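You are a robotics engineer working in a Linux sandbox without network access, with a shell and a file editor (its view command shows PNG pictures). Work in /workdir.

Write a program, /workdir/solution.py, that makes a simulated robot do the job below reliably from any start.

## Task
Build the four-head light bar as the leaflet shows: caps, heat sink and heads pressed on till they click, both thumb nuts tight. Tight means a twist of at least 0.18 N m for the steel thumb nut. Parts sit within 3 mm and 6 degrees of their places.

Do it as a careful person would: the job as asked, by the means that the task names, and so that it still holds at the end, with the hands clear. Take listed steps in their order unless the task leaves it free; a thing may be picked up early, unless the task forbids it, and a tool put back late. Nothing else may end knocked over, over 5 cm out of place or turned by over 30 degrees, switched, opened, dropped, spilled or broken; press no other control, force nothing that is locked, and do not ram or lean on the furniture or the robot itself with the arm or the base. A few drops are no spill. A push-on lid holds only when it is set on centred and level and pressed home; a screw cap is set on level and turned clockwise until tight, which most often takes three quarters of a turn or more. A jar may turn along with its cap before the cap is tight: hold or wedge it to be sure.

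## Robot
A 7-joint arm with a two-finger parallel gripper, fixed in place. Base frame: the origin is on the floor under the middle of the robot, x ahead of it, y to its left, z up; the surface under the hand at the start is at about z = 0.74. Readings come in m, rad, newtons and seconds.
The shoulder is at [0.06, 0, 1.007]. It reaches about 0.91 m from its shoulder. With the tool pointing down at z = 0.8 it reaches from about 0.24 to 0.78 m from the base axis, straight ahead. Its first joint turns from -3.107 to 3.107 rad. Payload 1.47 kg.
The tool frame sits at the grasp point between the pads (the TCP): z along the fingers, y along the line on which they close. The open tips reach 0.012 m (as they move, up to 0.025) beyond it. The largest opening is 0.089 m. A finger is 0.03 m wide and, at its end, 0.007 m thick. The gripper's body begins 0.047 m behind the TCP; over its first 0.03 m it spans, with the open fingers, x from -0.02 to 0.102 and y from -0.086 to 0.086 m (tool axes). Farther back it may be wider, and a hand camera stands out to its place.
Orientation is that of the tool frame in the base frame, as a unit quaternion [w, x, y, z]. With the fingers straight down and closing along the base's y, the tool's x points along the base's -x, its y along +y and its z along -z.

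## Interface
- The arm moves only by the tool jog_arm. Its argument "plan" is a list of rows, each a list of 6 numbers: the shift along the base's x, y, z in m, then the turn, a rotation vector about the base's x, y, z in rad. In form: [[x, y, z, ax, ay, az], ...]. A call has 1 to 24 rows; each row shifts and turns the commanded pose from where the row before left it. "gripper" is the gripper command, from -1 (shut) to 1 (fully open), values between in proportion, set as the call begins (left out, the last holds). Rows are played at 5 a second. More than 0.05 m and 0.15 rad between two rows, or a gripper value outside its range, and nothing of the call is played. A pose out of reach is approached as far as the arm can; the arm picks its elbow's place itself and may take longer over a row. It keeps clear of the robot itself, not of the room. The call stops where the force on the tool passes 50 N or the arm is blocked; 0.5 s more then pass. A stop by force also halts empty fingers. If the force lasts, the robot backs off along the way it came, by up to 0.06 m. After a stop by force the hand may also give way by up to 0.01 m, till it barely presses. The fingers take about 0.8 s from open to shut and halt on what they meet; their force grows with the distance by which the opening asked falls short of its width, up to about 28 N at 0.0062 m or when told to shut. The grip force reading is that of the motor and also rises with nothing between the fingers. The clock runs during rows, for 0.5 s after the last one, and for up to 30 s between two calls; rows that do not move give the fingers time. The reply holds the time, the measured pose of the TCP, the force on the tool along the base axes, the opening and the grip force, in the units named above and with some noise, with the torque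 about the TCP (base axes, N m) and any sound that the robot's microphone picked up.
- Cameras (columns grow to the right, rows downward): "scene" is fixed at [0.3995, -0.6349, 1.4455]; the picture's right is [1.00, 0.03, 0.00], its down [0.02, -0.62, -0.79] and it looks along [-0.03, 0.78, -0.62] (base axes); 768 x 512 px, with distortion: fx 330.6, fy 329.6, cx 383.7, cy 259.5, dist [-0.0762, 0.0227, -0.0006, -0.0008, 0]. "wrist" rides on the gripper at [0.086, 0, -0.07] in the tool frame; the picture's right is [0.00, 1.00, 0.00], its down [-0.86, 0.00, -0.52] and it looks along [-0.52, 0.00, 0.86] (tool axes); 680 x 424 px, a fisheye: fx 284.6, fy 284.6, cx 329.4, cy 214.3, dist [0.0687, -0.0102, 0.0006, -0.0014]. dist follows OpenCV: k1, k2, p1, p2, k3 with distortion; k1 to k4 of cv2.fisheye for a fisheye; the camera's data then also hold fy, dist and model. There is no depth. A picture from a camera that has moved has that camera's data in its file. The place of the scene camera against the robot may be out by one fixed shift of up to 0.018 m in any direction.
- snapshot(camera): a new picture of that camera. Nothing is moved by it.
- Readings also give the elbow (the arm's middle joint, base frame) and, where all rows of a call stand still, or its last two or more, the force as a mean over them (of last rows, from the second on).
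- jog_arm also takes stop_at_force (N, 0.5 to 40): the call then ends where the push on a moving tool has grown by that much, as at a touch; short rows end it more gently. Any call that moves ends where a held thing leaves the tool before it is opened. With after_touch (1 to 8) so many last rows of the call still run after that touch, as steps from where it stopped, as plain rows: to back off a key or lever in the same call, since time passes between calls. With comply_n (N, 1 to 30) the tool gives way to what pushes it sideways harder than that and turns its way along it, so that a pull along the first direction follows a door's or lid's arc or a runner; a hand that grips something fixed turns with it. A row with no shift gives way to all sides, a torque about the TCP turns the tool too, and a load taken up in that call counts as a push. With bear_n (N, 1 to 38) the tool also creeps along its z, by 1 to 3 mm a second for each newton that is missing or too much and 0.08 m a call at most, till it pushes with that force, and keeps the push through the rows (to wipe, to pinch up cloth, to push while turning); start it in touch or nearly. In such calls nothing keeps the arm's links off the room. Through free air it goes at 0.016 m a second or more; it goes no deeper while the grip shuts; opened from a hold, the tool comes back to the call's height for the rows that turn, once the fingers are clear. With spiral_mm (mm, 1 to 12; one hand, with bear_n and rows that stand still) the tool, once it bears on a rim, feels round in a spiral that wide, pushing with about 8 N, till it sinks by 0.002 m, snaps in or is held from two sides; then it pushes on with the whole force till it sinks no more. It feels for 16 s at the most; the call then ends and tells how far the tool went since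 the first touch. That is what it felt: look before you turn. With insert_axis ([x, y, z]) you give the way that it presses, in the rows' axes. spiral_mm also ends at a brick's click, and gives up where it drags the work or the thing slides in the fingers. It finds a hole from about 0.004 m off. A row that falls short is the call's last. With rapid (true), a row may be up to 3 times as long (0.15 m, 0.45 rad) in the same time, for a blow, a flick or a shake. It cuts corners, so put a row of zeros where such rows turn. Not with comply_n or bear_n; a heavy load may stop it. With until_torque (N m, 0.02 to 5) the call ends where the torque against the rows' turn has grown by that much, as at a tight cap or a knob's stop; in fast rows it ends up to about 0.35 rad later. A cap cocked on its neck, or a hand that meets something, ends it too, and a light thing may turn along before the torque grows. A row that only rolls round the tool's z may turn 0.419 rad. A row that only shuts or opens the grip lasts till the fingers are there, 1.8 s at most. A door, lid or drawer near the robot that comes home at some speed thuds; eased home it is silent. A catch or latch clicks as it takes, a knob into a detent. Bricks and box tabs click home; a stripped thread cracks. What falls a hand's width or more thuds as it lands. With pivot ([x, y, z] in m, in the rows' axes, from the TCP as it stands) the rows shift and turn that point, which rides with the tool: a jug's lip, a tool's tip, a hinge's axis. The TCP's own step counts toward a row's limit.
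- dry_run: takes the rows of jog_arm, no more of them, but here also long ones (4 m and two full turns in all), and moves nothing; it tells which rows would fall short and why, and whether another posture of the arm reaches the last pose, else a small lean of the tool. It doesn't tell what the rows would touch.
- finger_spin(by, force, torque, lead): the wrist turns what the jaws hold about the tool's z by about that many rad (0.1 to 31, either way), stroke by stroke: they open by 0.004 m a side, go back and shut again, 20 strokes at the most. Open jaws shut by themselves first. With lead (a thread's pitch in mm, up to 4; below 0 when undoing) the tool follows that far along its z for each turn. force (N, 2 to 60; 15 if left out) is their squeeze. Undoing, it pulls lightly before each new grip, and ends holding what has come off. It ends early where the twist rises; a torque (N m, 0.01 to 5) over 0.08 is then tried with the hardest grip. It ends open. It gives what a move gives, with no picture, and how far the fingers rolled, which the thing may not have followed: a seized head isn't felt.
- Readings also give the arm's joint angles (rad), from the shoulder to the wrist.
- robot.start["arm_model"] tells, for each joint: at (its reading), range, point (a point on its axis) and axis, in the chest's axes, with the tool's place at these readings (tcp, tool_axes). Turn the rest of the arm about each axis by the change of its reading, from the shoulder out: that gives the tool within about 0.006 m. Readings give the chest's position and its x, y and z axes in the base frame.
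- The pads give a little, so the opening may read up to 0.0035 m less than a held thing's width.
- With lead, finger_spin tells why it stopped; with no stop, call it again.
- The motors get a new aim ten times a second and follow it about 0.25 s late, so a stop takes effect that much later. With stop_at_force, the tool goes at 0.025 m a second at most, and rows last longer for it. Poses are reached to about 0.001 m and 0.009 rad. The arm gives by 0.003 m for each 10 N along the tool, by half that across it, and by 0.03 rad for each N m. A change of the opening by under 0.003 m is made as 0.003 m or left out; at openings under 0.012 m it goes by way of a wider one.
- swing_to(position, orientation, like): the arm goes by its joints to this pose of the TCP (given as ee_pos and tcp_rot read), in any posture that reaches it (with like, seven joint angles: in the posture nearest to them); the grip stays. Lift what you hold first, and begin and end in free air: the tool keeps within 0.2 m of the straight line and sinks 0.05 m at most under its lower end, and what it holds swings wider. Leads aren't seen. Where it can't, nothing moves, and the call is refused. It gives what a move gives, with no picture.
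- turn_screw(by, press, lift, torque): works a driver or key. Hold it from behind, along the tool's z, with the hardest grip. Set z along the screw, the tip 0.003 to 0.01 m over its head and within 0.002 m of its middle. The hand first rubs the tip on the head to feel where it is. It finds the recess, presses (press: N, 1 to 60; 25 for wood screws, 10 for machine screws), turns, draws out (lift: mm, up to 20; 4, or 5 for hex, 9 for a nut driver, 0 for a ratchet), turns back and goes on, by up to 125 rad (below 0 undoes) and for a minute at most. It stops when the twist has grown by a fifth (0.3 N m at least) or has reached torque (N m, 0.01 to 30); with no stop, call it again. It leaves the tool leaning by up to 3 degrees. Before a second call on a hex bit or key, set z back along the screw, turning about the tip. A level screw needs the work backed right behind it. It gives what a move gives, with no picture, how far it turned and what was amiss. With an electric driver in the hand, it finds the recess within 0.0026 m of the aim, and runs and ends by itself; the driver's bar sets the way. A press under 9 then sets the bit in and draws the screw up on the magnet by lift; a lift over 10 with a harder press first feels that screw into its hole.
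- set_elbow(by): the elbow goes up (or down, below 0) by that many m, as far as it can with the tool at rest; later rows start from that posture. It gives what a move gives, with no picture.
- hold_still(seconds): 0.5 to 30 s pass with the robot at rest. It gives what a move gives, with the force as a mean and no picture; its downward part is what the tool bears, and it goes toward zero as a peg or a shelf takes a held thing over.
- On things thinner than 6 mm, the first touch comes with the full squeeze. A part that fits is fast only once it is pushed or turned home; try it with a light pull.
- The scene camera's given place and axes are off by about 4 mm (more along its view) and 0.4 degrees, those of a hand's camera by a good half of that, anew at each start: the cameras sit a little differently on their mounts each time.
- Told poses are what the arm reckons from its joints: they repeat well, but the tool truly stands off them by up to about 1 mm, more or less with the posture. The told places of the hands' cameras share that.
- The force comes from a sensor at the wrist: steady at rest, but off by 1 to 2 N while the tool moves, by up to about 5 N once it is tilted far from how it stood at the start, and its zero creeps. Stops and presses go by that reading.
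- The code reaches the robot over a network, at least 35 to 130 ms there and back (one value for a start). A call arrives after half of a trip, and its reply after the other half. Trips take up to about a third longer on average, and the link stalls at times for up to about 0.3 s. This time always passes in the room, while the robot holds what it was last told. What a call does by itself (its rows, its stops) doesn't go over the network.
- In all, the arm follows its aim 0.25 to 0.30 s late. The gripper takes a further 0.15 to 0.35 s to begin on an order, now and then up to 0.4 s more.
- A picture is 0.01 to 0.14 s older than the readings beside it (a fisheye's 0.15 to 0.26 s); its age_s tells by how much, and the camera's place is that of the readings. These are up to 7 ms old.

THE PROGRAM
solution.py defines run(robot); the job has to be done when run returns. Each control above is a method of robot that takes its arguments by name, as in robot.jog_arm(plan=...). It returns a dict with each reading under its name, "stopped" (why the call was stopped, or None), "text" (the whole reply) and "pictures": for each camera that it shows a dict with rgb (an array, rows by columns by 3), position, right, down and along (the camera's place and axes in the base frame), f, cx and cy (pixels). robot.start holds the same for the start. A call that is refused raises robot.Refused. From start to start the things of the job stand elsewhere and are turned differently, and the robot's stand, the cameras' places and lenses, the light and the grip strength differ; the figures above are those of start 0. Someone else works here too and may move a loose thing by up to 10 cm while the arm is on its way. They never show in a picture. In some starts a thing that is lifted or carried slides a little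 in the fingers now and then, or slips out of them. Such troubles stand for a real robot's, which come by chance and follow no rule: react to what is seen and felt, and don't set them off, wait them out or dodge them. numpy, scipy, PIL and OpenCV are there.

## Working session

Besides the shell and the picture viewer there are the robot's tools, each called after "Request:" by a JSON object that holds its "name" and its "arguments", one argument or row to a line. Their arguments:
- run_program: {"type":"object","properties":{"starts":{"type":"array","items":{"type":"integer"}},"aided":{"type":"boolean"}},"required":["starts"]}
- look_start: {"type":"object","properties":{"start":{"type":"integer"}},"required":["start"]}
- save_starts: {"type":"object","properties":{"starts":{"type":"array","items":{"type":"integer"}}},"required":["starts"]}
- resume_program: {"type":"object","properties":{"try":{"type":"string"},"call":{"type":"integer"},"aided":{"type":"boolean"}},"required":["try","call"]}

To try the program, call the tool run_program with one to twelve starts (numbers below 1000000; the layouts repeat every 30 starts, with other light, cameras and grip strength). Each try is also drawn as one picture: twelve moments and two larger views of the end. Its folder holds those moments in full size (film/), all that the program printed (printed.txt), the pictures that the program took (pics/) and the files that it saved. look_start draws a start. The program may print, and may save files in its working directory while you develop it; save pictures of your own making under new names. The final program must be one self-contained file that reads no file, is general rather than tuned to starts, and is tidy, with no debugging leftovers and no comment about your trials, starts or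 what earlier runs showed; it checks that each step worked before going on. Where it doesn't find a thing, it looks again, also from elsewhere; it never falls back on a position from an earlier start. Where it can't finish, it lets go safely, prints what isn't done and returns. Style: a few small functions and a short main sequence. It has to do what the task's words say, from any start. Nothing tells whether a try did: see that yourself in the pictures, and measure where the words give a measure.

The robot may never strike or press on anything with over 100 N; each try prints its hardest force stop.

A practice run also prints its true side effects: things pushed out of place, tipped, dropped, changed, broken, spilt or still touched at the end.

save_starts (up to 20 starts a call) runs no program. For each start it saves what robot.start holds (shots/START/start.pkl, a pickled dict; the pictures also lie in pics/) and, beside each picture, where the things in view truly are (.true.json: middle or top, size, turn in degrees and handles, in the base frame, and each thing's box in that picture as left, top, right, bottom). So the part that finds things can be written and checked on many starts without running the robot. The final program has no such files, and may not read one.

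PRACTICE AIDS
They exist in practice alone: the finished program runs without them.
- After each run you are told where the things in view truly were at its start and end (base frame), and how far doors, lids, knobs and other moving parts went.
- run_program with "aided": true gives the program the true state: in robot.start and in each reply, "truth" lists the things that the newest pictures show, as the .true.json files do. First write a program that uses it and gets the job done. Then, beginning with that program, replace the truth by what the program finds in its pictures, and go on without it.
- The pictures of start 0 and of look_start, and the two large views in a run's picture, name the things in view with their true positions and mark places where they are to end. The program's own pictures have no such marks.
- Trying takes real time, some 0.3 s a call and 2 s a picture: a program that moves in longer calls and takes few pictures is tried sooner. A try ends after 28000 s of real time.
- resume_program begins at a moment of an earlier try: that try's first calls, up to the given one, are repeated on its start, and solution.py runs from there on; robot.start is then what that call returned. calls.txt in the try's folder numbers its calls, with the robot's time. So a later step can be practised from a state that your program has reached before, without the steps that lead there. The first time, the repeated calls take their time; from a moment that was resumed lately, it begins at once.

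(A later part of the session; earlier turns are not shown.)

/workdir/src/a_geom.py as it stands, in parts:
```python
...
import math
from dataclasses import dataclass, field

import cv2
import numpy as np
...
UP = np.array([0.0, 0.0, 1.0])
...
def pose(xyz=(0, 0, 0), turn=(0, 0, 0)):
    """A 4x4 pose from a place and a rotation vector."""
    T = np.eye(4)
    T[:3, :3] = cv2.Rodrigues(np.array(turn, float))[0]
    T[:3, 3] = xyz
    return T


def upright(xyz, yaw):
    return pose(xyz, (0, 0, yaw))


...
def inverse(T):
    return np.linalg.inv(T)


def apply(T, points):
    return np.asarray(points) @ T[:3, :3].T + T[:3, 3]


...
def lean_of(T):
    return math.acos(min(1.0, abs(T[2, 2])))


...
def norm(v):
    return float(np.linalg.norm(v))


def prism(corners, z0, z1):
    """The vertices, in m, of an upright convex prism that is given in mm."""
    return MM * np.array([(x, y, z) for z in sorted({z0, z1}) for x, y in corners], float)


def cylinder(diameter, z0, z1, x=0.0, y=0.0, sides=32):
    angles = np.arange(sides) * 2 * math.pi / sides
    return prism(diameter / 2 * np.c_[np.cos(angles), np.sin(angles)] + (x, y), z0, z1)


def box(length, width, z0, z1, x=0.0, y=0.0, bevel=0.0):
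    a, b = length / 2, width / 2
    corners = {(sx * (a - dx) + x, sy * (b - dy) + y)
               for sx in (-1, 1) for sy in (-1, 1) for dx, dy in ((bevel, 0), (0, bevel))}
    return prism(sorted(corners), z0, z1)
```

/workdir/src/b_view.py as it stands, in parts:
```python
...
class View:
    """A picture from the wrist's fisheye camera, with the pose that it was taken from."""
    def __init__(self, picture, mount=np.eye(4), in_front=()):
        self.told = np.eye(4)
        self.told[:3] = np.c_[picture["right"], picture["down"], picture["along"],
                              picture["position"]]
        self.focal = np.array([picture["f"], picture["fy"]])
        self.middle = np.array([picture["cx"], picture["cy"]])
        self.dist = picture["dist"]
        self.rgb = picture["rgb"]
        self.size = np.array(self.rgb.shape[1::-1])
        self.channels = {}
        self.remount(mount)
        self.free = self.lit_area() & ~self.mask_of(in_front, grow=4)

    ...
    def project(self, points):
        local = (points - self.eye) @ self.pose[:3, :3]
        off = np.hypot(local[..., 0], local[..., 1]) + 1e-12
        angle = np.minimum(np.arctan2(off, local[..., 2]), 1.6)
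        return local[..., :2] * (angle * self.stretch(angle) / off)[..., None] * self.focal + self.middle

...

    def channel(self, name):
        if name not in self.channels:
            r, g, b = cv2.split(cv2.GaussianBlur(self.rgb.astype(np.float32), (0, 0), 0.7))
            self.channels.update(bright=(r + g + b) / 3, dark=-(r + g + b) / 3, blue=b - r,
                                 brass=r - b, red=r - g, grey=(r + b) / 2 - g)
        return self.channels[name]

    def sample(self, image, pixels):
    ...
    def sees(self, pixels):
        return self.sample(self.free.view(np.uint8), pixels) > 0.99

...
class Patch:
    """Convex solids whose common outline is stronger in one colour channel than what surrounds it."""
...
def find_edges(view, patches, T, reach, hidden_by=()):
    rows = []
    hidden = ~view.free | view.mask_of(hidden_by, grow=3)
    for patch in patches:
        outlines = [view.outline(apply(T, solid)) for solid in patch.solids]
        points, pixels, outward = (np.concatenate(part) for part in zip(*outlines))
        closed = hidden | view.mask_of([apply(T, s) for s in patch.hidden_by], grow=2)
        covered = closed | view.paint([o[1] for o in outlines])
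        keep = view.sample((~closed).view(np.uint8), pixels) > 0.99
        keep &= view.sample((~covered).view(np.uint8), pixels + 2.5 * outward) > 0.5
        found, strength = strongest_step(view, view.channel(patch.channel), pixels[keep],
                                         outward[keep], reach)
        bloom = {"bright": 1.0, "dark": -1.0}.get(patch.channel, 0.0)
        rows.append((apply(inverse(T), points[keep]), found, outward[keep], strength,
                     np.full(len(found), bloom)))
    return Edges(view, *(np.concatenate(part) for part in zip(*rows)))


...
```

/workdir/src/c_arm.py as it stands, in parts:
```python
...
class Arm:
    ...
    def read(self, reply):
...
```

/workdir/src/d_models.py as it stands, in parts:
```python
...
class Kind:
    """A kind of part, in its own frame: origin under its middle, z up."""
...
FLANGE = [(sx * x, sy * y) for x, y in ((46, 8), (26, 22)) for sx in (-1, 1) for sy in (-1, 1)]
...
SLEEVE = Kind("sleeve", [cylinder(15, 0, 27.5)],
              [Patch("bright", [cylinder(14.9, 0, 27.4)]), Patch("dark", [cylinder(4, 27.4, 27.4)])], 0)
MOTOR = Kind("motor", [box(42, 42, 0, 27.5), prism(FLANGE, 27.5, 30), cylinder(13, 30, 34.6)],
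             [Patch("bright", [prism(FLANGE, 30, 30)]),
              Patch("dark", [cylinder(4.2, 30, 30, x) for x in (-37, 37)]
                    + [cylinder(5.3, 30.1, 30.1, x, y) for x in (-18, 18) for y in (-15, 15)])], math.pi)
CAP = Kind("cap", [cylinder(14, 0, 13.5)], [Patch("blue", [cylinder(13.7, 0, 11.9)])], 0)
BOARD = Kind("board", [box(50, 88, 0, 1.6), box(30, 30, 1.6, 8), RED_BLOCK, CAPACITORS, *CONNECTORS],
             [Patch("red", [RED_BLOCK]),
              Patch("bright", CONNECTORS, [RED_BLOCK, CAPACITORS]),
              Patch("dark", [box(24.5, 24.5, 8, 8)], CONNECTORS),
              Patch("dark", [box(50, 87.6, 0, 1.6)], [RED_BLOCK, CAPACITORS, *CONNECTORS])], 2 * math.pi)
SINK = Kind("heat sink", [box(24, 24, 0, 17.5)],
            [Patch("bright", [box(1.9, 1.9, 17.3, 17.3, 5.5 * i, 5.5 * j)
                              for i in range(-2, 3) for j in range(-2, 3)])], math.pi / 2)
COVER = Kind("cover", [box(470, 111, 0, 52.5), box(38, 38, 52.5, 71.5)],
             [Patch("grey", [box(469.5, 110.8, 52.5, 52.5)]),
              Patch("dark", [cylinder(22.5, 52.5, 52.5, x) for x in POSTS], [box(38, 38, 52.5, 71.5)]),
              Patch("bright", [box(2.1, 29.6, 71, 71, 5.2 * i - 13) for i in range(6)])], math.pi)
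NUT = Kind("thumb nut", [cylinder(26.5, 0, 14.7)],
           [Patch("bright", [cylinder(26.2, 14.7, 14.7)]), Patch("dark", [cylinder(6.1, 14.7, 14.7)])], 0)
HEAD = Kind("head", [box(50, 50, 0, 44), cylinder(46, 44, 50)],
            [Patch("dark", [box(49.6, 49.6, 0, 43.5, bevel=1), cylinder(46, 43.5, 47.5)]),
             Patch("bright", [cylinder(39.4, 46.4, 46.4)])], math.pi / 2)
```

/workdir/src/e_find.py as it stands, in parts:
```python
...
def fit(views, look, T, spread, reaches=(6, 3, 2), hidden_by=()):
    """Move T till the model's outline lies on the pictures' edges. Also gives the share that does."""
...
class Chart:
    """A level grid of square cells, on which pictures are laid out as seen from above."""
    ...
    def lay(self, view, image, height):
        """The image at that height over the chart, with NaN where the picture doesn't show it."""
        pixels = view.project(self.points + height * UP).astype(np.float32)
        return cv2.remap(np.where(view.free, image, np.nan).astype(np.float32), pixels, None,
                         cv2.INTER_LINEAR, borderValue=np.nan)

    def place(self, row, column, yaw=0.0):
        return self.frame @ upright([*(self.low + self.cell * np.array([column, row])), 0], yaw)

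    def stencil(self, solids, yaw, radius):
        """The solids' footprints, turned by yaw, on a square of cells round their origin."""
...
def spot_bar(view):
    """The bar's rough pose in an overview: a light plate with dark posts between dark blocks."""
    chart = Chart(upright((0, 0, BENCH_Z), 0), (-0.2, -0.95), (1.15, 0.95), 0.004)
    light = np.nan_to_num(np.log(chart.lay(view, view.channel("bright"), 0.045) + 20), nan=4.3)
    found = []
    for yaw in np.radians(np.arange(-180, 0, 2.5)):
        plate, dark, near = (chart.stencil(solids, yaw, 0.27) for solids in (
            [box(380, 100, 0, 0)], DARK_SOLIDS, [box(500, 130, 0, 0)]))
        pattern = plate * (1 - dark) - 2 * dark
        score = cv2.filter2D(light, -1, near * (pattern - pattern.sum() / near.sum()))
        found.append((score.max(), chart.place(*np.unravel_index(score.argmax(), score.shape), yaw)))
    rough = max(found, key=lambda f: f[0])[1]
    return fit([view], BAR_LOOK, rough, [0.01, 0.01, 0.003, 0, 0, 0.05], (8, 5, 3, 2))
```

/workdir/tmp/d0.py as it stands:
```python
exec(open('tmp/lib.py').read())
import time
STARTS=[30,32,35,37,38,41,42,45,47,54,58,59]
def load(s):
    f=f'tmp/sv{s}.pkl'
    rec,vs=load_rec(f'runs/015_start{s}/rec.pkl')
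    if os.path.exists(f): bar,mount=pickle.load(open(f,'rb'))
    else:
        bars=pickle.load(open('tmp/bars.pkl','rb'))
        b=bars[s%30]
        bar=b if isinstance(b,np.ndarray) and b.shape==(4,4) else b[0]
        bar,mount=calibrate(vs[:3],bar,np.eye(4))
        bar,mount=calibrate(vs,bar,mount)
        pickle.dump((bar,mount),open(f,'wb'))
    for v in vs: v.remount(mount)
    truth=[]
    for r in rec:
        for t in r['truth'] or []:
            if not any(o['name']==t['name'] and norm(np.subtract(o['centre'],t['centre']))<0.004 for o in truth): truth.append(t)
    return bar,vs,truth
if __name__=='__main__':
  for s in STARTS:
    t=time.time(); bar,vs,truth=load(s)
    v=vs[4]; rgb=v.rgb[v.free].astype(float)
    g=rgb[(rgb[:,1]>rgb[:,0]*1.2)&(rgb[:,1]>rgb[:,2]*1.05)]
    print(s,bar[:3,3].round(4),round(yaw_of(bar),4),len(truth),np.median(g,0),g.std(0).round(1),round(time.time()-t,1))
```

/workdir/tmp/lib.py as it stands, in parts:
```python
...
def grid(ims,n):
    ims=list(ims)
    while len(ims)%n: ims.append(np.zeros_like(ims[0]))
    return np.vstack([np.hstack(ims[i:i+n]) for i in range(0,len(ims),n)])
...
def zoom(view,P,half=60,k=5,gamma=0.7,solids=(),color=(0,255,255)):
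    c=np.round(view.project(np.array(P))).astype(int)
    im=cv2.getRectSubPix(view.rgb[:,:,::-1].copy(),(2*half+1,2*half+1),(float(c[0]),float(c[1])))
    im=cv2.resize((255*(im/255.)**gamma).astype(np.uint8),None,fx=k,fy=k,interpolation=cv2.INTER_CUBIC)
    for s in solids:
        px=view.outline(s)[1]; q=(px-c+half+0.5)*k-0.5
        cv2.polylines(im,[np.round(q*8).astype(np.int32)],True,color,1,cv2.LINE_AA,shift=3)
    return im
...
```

View /workdir/tmp/l.png

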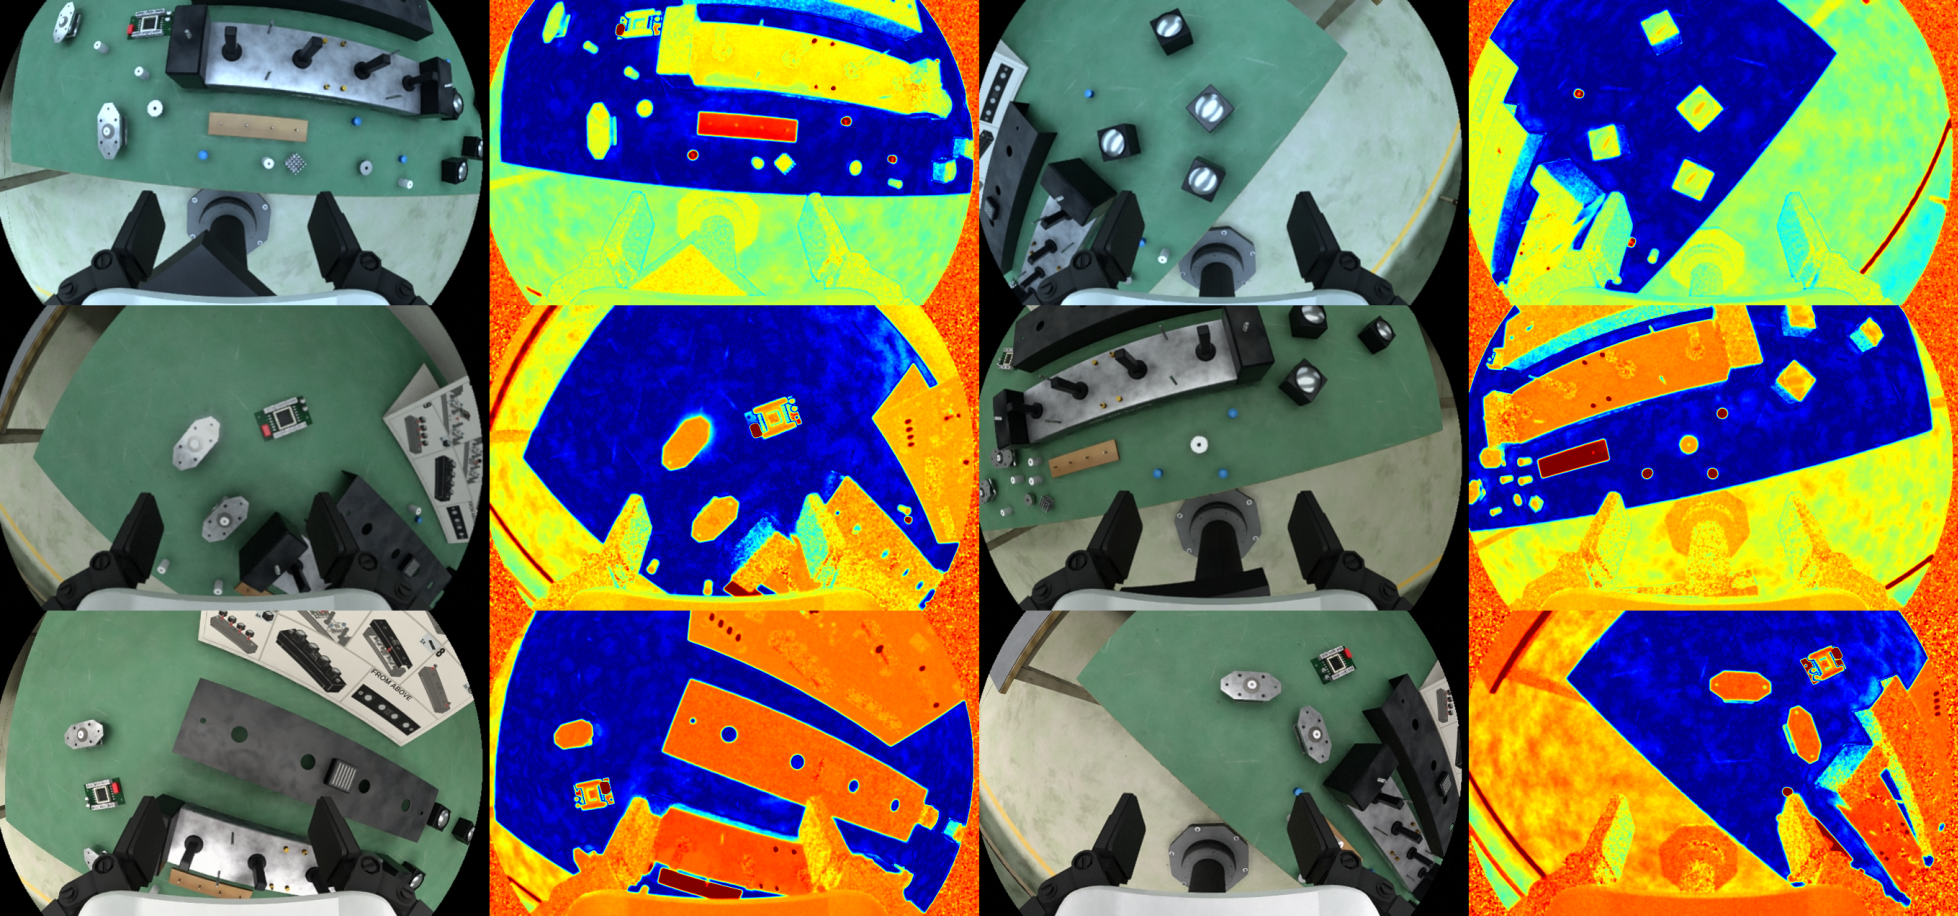

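```bash
cd /workdir && python3 - <<'E'
import re
s=open('src/b_view.py').read()
s=s.replace('''    def channel(self, name):
        if name not in self.channels:
            r, g, b = cv2.split(cv2.GaussianBlur(self.rgb.astype(np.float32), (0, 0), 0.7))
            self.channels.update(bright=(r + g + b) / 3, dark=-(r + g + b) / 3, blue=b - r,
                                 brass=r - b, red=r - g, grey=(r + b) / 2 - g)
        return self.channels[name]
''','''    @cached_property
    def channels(self):
        r, g, b = cv2.split(cv2.GaussianBlur(self.rgb.astype(np.float32), (0, 0), 0.7))
        return dict(bright=(r + g + b) / 3, dark=-(r + g + b) / 3, blue=b - r, brown=r - b,
                    red=r - g, grey=(r + b) / 2 - g)

    @cached_property
    def foreign(self):
        """From 0 where the picture shows the green bench to 1 where it shows something else."""
        level = np.log(cv2.GaussianBlur(self.rgb.astype(np.float32), (0, 0), 0.7) + 12)
        tint = level[..., 1:2] - level[..., ::2]
        green = self.free & (tint.sum(-1) > 0.35) & (tint.min(-1) > 0) & (level[..., 1] > 4)
        if green.sum() < 500:
            return np.ones(green.shape, np.float32)
        bench = np.median(tint[green], 0)
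        other_tint = np.linalg.norm(tint - bench, axis=-1) / norm(bench)
        darker = np.median(level[..., 1][green]) - level[..., 1]
        return np.clip(np.maximum((other_tint - 0.3) / 0.4, (darker - 0.6) / 0.3), 0, 1)
''').replace("        self.channels = {}\n","").replace("view.channel(patch.channel)","view.channels[patch.channel]")
open('src/b_view.py','w').write(s)
s=open('src/e_find.py').read().replace('view.channel("bright")','view.channels["bright"]'); open('src/e_find.py','w').write(s)
s=open('src/a_geom.py').read().replace('from dataclasses import dataclass, field\n','from dataclasses import dataclass, field\nfrom functools import cached_property\n'); open('src/a_geom.py','w').write(s)
E
cat > tmp/d2.py <<'E'
exec(open('tmp/d0.py').read().split("if __name__")[0])
ims=[]
for s in [32,47,37]:
    bar,vs,truth=load(s)
    ch=Chart(bar,(-0.66,-0.26),(0.66,0.46),0.002)
    for h in (0.005,0.0275,0.05):
        t=time.time()
        H=np.fmin.reduce([ch.lay(v,v.foreign,h) for v in vs])
        ims.append((np.nan_to_num(H,nan=0.5)*255).astype(np.uint8)[::-1])
    print(time.time()-t)
cv2.imwrite('tmp/l.png',grid(ims,3))
E
python3 tmp/d2.py; grep -rh -i leaflet runs/015_start32/*.txt | head -3; ls runs/015_start32 runs/015_start32/pics | head -30
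```

```text
0.4800841808319092
0.5705549716949463
0.4355037212371826
runs/015_start32:
calls.txt
film
film.png
pics
printed.txt
rec.pkl
solution.py

runs/015_start32/pics:
000_scene.json
000_scene.png
000_wrist.json
000_wrist.png
003_wrist.json
003_wrist.png
007_wrist.json
007_wrist.png
010_wrist.json
010_wrist.png
014_wrist.json
014_wrist.png
017_wrist.json
017_wrist.png
021_wrist.json
021_wrist.png
024_wrist.json
024_wrist.png
028_wrist.json
028_wrist.png
```

View /workdir/tmp/l.png

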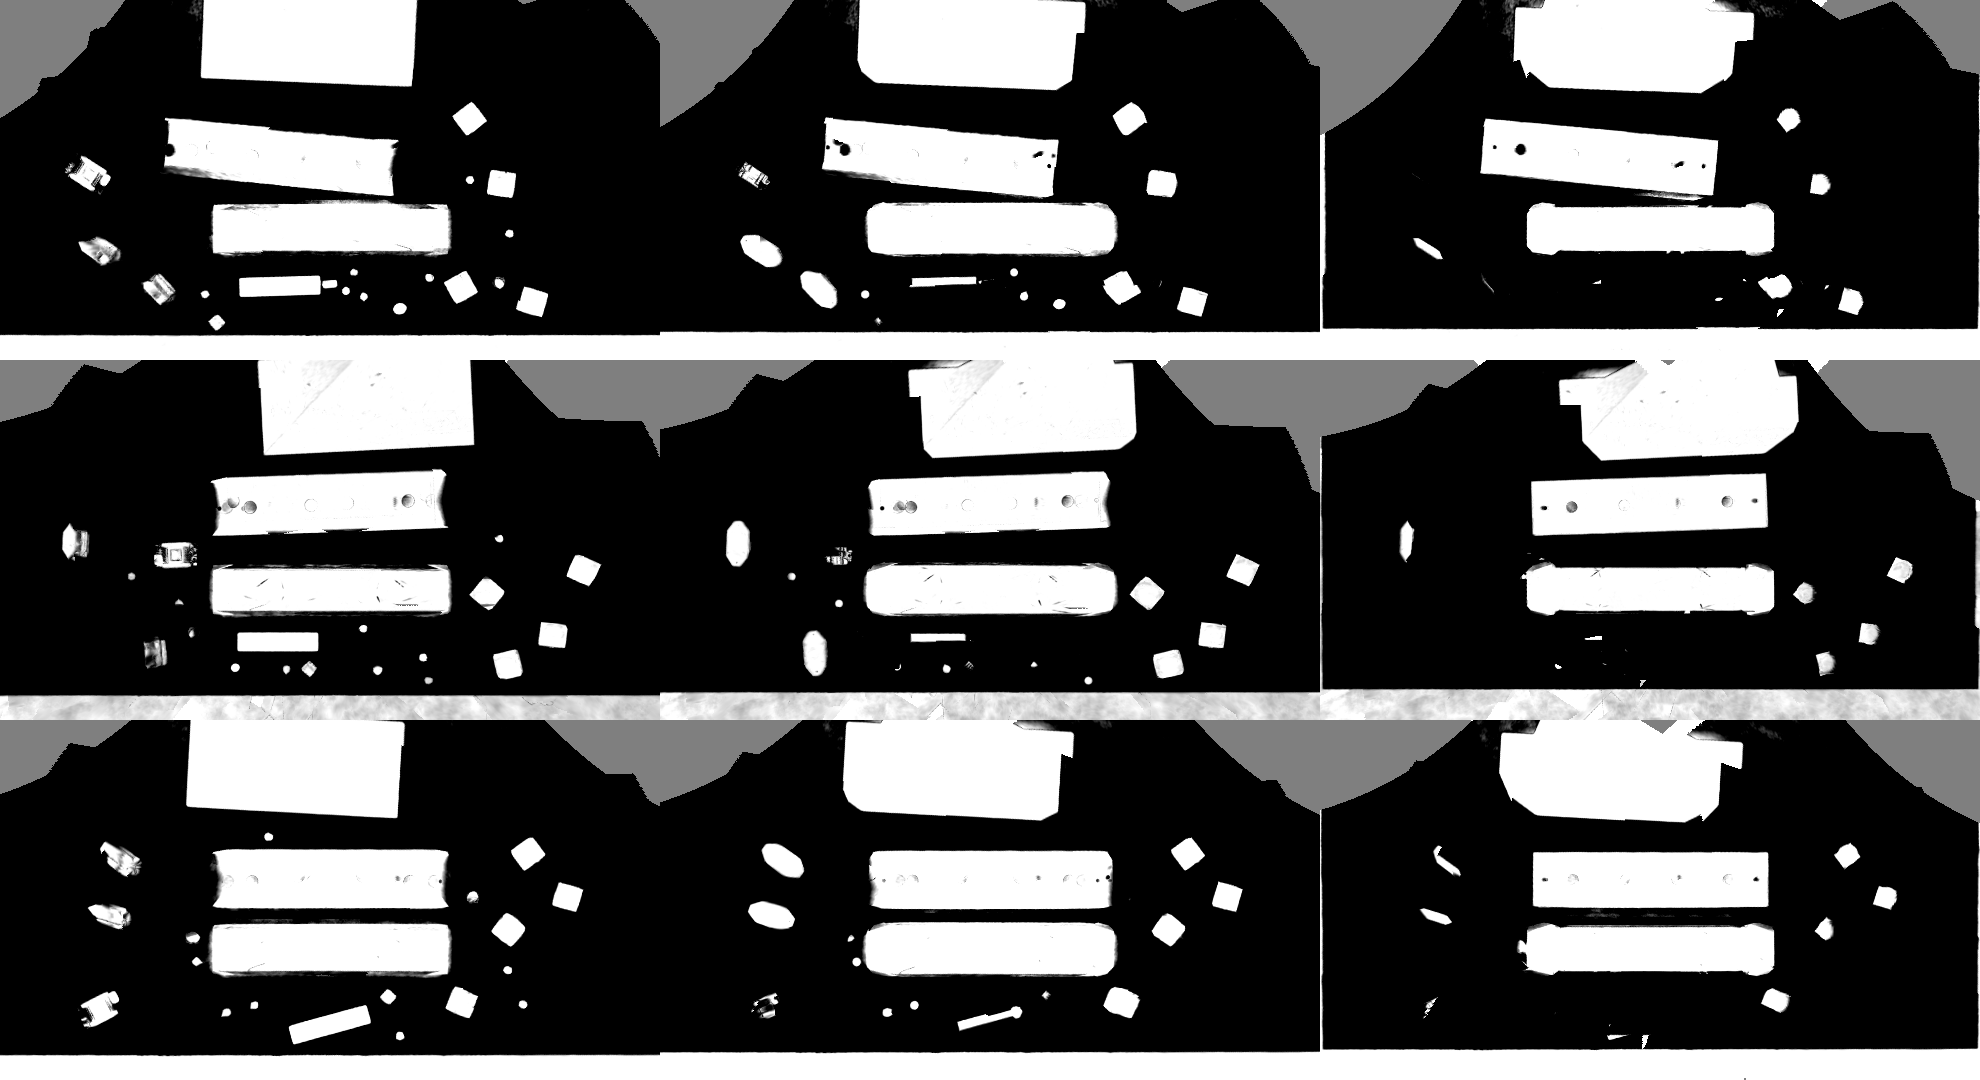

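```bash
cd /workdir && cat > tmp/d3.py <<'E'
exec(open('tmp/d0.py').read().split("if __name__")[0])
# leaflet geometry: plate 420x297 with free pitch, from survey views
for s in [32,47,37,58]:
    bar,vs,truth=load(s)
    ch=Chart(bar,(-0.66,0.2),(0.66,0.46),0.002)
    H=np.nan_to_num(np.fmin.reduce([ch.lay(v,v.foreign,0.002) for v in vs]))
    best=[]
    for yaw in np.radians(np.arange(-12,12.1,1)):
        a=ch.stencil([box(420,40,0,0,y=20)],yaw,0.25); b=ch.stencil([box(440,50,0,0,y=15)],yaw,0.25)-a
        sc=cv2.filter2D(H,-1,a/a.sum()-b/b.sum(),borderType=cv2.BORDER_CONSTANT)
        best.append((sc.max(),ch.place(*np.unravel_index(sc.argmax(),sc.shape),yaw)))
    sc,T=max(best,key=lambda f:f[0])
    v0=View(pickle.load(open(f'shots/{s%30}/start.pkl','rb'))['pictures']['wrist'])
    out=[]
    for pitch in (55,58,61,64,67):
        T1=T@pose(turn=(math.radians(pitch),0,0))
        T2,share=fit(vs+[v0],[Patch('bright',[box(420,297,0,0,y=148.5)])],T1,[.005,.005,.003,.05,.05,.03],(8,5,3,2))
        out.append((round(share,2),round(math.degrees(lean_of(T2)),1),(apply(inverse(bar),T2[:3,3])*1e3).round(1).tolist()))
    print(s,round(sc,2),max(out))
E
python3 tmp/d3.py
```

```text
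32 0.95 (0.83, 60.0, [-48.2, 294.3, 5.2])
47 0.96 (0.5, 57.3, [76.2, 277.0, 10.6])
37 0.95 (0.92, 60.0, [-76.3, 275.0, 4.3])
58 0.97 (0.82, 60.0, [36.1, 262.4, 4.6])
```

```bash
cd /workdir && cat > tmp/d4.py <<'E'
exec(open('tmp/d0.py').read().split("if __name__")[0])
STRIP=Kind('strip',[box(160,36,0,6)],[Patch('brown',[box(160,36,0,6)])],math.pi)
SHEET=apply(pose((0,0,0.0045),(math.pi/3,0,0)),box(420,297,0,0,y=148.5))
LEAFLET=Kind('leaflet',[np.vstack([SHEET,box(420,200,0,0,y=100)])],[Patch('bright',[SHEET])],2*math.pi)
LYING=Kind('lying',[apply(pose((-0.01375,0,0.0075),(0,math.pi/2,0)),SLEEVE.solids[0])],[],math.pi); LYING.look=[Patch('bright',LYING.solids)]
FACE={SLEEVE:cylinder(15,27,27),MOTOR:prism(FLANGE,30,30),CAP:cylinder(14,9,9),BOARD:box(50,76,8,8),SINK:box(24,24,17,17),COVER:box(470,111,52.5,52.5),
      NUT:cylinder(26,14.7,14.7),HEAD:box(50,50,43,43),STRIP:box(160,36,6,6),LEAFLET:box(420,100,4,4,y=50),LYING:box(27.5,15,9,9)}
NAME={SLEEVE:'sleeve',MOTOR:'motor',CAP:'cap',BOARD:'board',SINK:'sink',COVER:'cover',NUT:'nut',HEAD:'head',LYING:'sleeve'}
def clarity(view,points):
    rel=view.eye-points; d=np.linalg.norm(rel,axis=-1)
    return (np.maximum(rel[...,2],0)/d)**4/d**2
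def layer(ch,views,h):
    seen=np.array([ch.lay(v,v.foreign,h) for v in views])
    w=np.array([clarity(v,ch.points+h*UP) for v in views])*np.isfinite(seen)
    seen=np.nan_to_num(seen); w/=w.max(0)+1e-9
    mean=(seen*w).sum(0)/(w.sum(0)+1e-9)
    low=1-((1-seen)*np.minimum(1,4*w)).max(0)
    return np.minimum(mean,low)*0.5+0.5*mean
def cands(kind,views,bar):
    face=FACE[kind]; radius=np.linalg.norm(face[:,:2],axis=1).max()
    ch=Chart(bar,(-0.66,-0.26),(0.66,0.46),max(0.002,radius/50))
    L=layer(ch,views,face[0,2]).astype(np.float32)
    yaws=np.linspace(0,kind.period,int(kind.period*radius/ch.cell/1.5)+1,endpoint=False)
    best=np.full(L.shape,-1,np.float32); arg=np.zeros(L.shape)
    for yaw in yaws:
        a=ch.stencil([face],yaw,radius+3*ch.cell); b=cv2.dilate(a,cv2.getStructuringElement(cv2.MORPH_ELLIPSE,(5,5)))-a
        sc=cv2.filter2D(L,-1,a/a.sum()-b/b.sum()); arg[sc>best]=yaw; best=np.maximum(best,sc)
    peaks=np.argwhere((best>0.3)&(best==ndimage.maximum_filter(best,int(radius/ch.cell)|1)))
    peaks=sorted(peaks,key=lambda p:-best[tuple(p)])[:14]
    for r,c in peaks:
        T=ch.place(r,c,arg[r,c]); mid=apply(T,face.mean(0))
        vs=sorted([v for v in views if v.sees(v.project(mid[None]))[0]],key=lambda v:-clarity(v,mid))[:3]
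        if not vs: continue
        opts=[fit(vs,kind.look,T@upright((0,0,0),y),[.003,.003,0,0,0,0.003/radius if kind.period else 0],(4,3,2)) for y in ((0,math.pi) if kind.period>4 else (0,))]
        T2,share=max(opts,key=lambda o:o[1])
        yield T2,float(best[r,c]),share
if __name__=='__main__':
  res={k:([],[]) for k in FACE}
  for s in STARTS[:int(sys.argv[1])]:
    bar,vs,truth=load(s); t=time.time()
    for k in FACE:
        for T,sc,share in cands(k,vs,bar):
            near=[t for t in truth if norm(T[:2,3]-t['centre'][:2])<0.006 and NAME.get(k,'zz') in t['name'] and (k not in (SLEEVE,LYING) or (t['tilt']>45)==(k is LYING))]
            other=[t['name'].split()[-1] for t in truth if norm(T[:2,3]-t['centre'][:2])<0.03]
            res[k][0 if near else 1].append((round(sc,2),round(share,2),s,other[0] if other else '-',round(1e3*norm(T[:2,3]-near[0]['centre'][:2]),1) if near else None))
    print(s,round(time.time()-t,1),end='; ')
  for k,(g,b) in res.items():
    print('\n',k.name,len(g),'true worst',sorted(g,key=lambda x:x[0]+x[1])[:4],'maxerr',max([x[4] for x in g],default=0))
    print('    false best',sorted(b,key=lambda x:-x[0]-x[1])[:7] if k not in(HEAD,STRIP,LEAFLET) else [x[:2] for x in sorted(b,key=lambda x:-x[0]-x[1])[:46]])
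E
python3 tmp/d4.py 12
```

```text
30 30.4; 32 28.9; 35 28.9; 37 31.4; 38 29.3; 41 28.2; 42 28.6; 45 29.2; 47 28.5; 54 30.2; 58 30.0; 59 31.2; 
 sleeve 45 true worst [(0.67, 0.67, 59, 'sleeve', 0.7), (0.7, 0.67, 30, 'sleeve', 0.2), (0.75, 0.67, 35, 'sleeve', 1.0), (0.73, 0.71, 54, 'sleeve', 1.4)] maxerr 2.1
    false best [(0.86, 0.2, 30, '-', None), (0.65, 0.34, 54, '-', None), (0.78, 0.07, 42, 'cap', None), (0.41, 0.44, 32, 'sink', None), (0.44, 0.38, 35, '-', None), (0.41, 0.41, 58, 'sink', None), (0.38, 0.43, 35, '-', None)]

 motor 24 true worst [(0.76, 0.9, 37, 'motor', 0.6), (0.72, 0.95, 59, 'motor', 0.5), (0.77, 0.96, 30, 'motor', 1.1), (0.74, 0.99, 35, 'motor', 0.7)] maxerr 2.5
    false best [(0.51, 0.26, 35, '-', None), (0.49, 0.18, 37, 'board', None), (0.51, 0.12, 35, '-', None), (0.51, 0.11, 42, 'head', None), (0.49, 0.13, 54, '-', None), (0.49, 0.12, 35, '-', None), (0.4, 0.2, 32, 'board', None)]

 cap 48 true worst [(0.61, 0.42, 38, 'cap', 1.2), (0.65, 0.4, 37, 'cap', 1.2), (0.63, 0.5, 30, 'cap', 0.6), (0.65, 0.51, 35, 'cap', 0.1)] maxerr 1.5
    false best [(0.64, 0.06, 47, 'sleeve', None), (0.67, 0.0, 58, '-', None), (0.66, 0.0, 41, 'sleeve', None), (0.64, 0.01, 32, 'sleeve', None), (0.65, 0.0, 35, 'sleeve', None), (0.65, 0.0, 45, 'sleeve', None), (0.65, 0.0, 59, 'sleeve', None)]

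 board 7 true worst [(0.54, 0.36, 38, 'board', 5.6), (0.63, 0.52, 54, 'board', 5.3), (0.57, 0.64, 47, 'board', 0.5), (0.61, 0.68, 35, 'board', 1.1)] maxerr 5.6
    false best [(0.6, 0.49, 58, 'board', None), (0.6, 0.42, 41, 'board', None), (0.6, 0.41, 32, 'board', None), (0.59, 0.41, 45, 'board', None), (0.58, 0.32, 42, 'board', None), (0.64, 0.25, 42, 'motor', None), (0.64, 0.21, 47, 'motor', None)]

 heat sink 12 true worst [(0.66, 0.27, 42, 'sink', 2.8), (0.57, 0.37, 38, 'sink', 5.9), (0.69, 0.71, 30, 'sink', 0.4), (0.7, 0.73, 37, 'sink', 1.7)] maxerr 5.9
    false best [(0.78, 0.29, 42, 'nut', None), (0.79, 0.28, 45, '-', None), (0.77, 0.24, 45, 'nut', None), (0.81, 0.18, 32, 'nut', None), (0.73, 0.21, 32, 'nut', None), (0.74, 0.2, 35, 'nut', None), (0.73, 0.16, 30, 'nut', None)]

 cover 12 true worst [(0.73, 0.37, 41, 'cover', 5.0), (0.72, 0.48, 45, 'cover', 0.9), (0.78, 0.54, 38, 'cover', 1.1), (0.83, 0.5, 37, 'cover', 1.1)] maxerr 5.0
    false best [(0.6, 0.11, 58, '-', None), (0.6, 0.1, 37, '-', None), (0.6, 0.1, 38, '-', None), (0.59, 0.11, 38, '-', None), (0.58, 0.12, 45, '-', None), (0.56, 0.13, 54, '-', None), (0.59, 0.1, 58, '-', None)]

 thumb nut 24 true worst [(0.74, 0.75, 58, 'nut', 0.7), (0.78, 0.76, 41, 'nut', 0.4), (0.81, 0.76, 42, 'nut', 0.7), (0.64, 0.97, 37, 'nut', 1.1)] maxerr 2.5
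    false best [(0.63, 0.4, 32, 'sink', None), (0.58, 0.44, 54, 'sink', None), (0.62, 0.39, 37, 'sink', None), (0.63, 0.38, 58, 'sink', None), (0.63, 0.36, 59, 'sink', None), (0.59, 0.38, 45, 'sink', None), (0.62, 0.34, 30, 'sink', None)]

 head 13 true worst [(0.59, 0.74, 42, 'head', 0.2), (0.75, 0.72, 38, 'head', 0.4), (0.67, 0.87, 37, 'head', 0.7), (0.63, 0.91, 58, 'head', 0.4)] maxerr 2.1
    false best [(0.81, 0.9), (0.85, 0.85), (0.83, 0.86), (0.76, 0.92), (0.73, 0.94), (0.7, 0.95), (0.7, 0.94), (0.82, 0.8), (0.68, 0.93), (0.69, 0.91), (0.82, 0.78), (0.77, 0.83), (0.72, 0.88), (0.74, 0.86), (0.74, 0.85), (0.69, 0.89), (0.68, 0.9), (0.8, 0.77), (0.72, 0.85), (0.71, 0.86), (0.69, 0.88), (0.69, 0.88), (0.72, 0.84), (0.81, 0.75), (0.66, 0.88), (0.61, 0.92), (0.68, 0.84), (0.8, 0.72), (0.68, 0.83), (0.68, 0.83), (0.6, 0.89), (0.67, 0.79), (0.59, 0.86), (0.57, 0.81), (0.56, 0.27), (0.58, 0.18), (0.66, 0.06), (0.62, 0.1), (0.62, 0.08), (0.55, 0.14), (0.48, 0.16), (0.56, 0.07), (0.44, 0.18), (0.53, 0.09), (0.45, 0.17), (0.57, 0.05)]

 strip 0 true worst [] maxerr 0
    false best [(0.89, 0.85), (0.86, 0.8), (0.83, 0.82), (0.85, 0.79), (0.84, 0.79), (0.84, 0.78), (0.82, 0.8), (0.83, 0.79), (0.81, 0.78), (0.81, 0.74), (0.86, 0.68), (0.83, 0.64), (0.37, 0.36), (0.37, 0.35), (0.38, 0.34), (0.38, 0.34), (0.38, 0.33), (0.38, 0.33), (0.38, 0.33), (0.39, 0.31), (0.38, 0.32), (0.38, 0.31), (0.36, 0.33), (0.38, 0.31), (0.37, 0.32), (0.38, 0.31), (0.38, 0.31), (0.37, 0.32), (0.36, 0.32), (0.37, 0.31), (0.38, 0.29), (0.37, 0.3), (0.38, 0.29), (0.38, 0.29), (0.37, 0.3), (0.36, 0.31), (0.38, 0.28), (0.38, 0.28), (0.38, 0.28), (0.38, 0.28), (0.37, 0.29), (0.36, 0.3), (0.37, 0.29), (0.37, 0.27), (0.37, 0.27), (0.38, 0.26)]

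 leaflet 0 true worst [] maxerr 0
    false best [(0.54, 1.0), (0.56, 0.97), (0.53, 1.0), (0.56, 0.94), (0.52, 0.91), (0.76, 0.65), (0.76, 0.65), (0.53, 0.84), (0.76, 0.57), (0.76, 0.57), (0.77, 0.52), (0.77, 0.52), (0.76, 0.48), (0.76, 0.47), (0.72, 0.5), (0.72, 0.5), (0.71, 0.51), (0.71, 0.51), (0.76, 0.45), (0.76, 0.45), (0.76, 0.44), (0.76, 0.42), (0.76, 0.42), (0.77, 0.41), (0.77, 0.41), (0.76, 0.42), (0.76, 0.42), (0.77, 0.4), (0.77, 0.4), (0.77, 0.4), (0.77, 0.39), (0.77, 0.39), (0.77, 0.39), (0.76, 0.4), (0.76, 0.4), (0.77, 0.39), (0.77, 0.39), (0.76, 0.39), (0.77, 0.37), (0.77, 0.36), (0.77, 0.36), (0.77, 0.36), (0.77, 0.35), (0.77, 0.35), (0.77, 0.35), (0.77, 0.35)]

 lying 1 true worst [(0.76, 0.9, 32, 'sleeve', 0.9)] maxerr 0.9
    false best [(0.54, 0.62, 45, 'sink', None), (0.54, 0.59, 54, 'sink', None), (0.54, 0.57, 41, 'sink', None), (0.55, 0.55, 32, 'sink', None), (0.55, 0.53, 35, 'sleeve', None), (0.55, 0.53, 37, 'sink', None), (0.56, 0.52, 54, 'sleeve', None)]
```

```bash
cd /workdir && cat > tmp/d5.py <<'E'
exec(open('tmp/d4.py').read().split("if __name__=='__main__':\n  res")[0])
ims=[]
for s,k in [(42,SINK),(38,SINK),(47,SINK),(58,BOARD),(41,BOARD)]:
    bar,vs,truth=load(s)
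    t=[t for t in truth if NAME[k] in t['name']][0]; mid=np.array(t['centre'])
    T=upright((*mid[:2],bar[2,3]),math.radians(t['yaw']))
    v3=sorted([v for v in vs if v.sees(v.project(mid[None]))[0]],key=lambda v:-clarity(v,mid))[:3]
    row=[zoom(v,mid,40,4,solids=[apply(T,x) for x in k.solids]) for v in v3]
    ch=Chart(upright(T[:3,3],0),(-0.081,-0.081),(0.081,0.081),0.002)
    for h in (0.008,FACE[k][0,2]):
        row.append(cv2.cvtColor(cv2.resize((layer(ch,vs,h)*255).astype(np.uint8)[::-1],(324,324),interpolation=cv2.INTER_NEAREST),cv2.COLOR_GRAY2BGR))
    while len(row)<5: row.insert(0,np.zeros_like(row[0]))
    ims+=row
cv2.imwrite('tmp/l.png',grid(ims,5))
E
python3 tmp/d5.py
```

```text
(no output)
```

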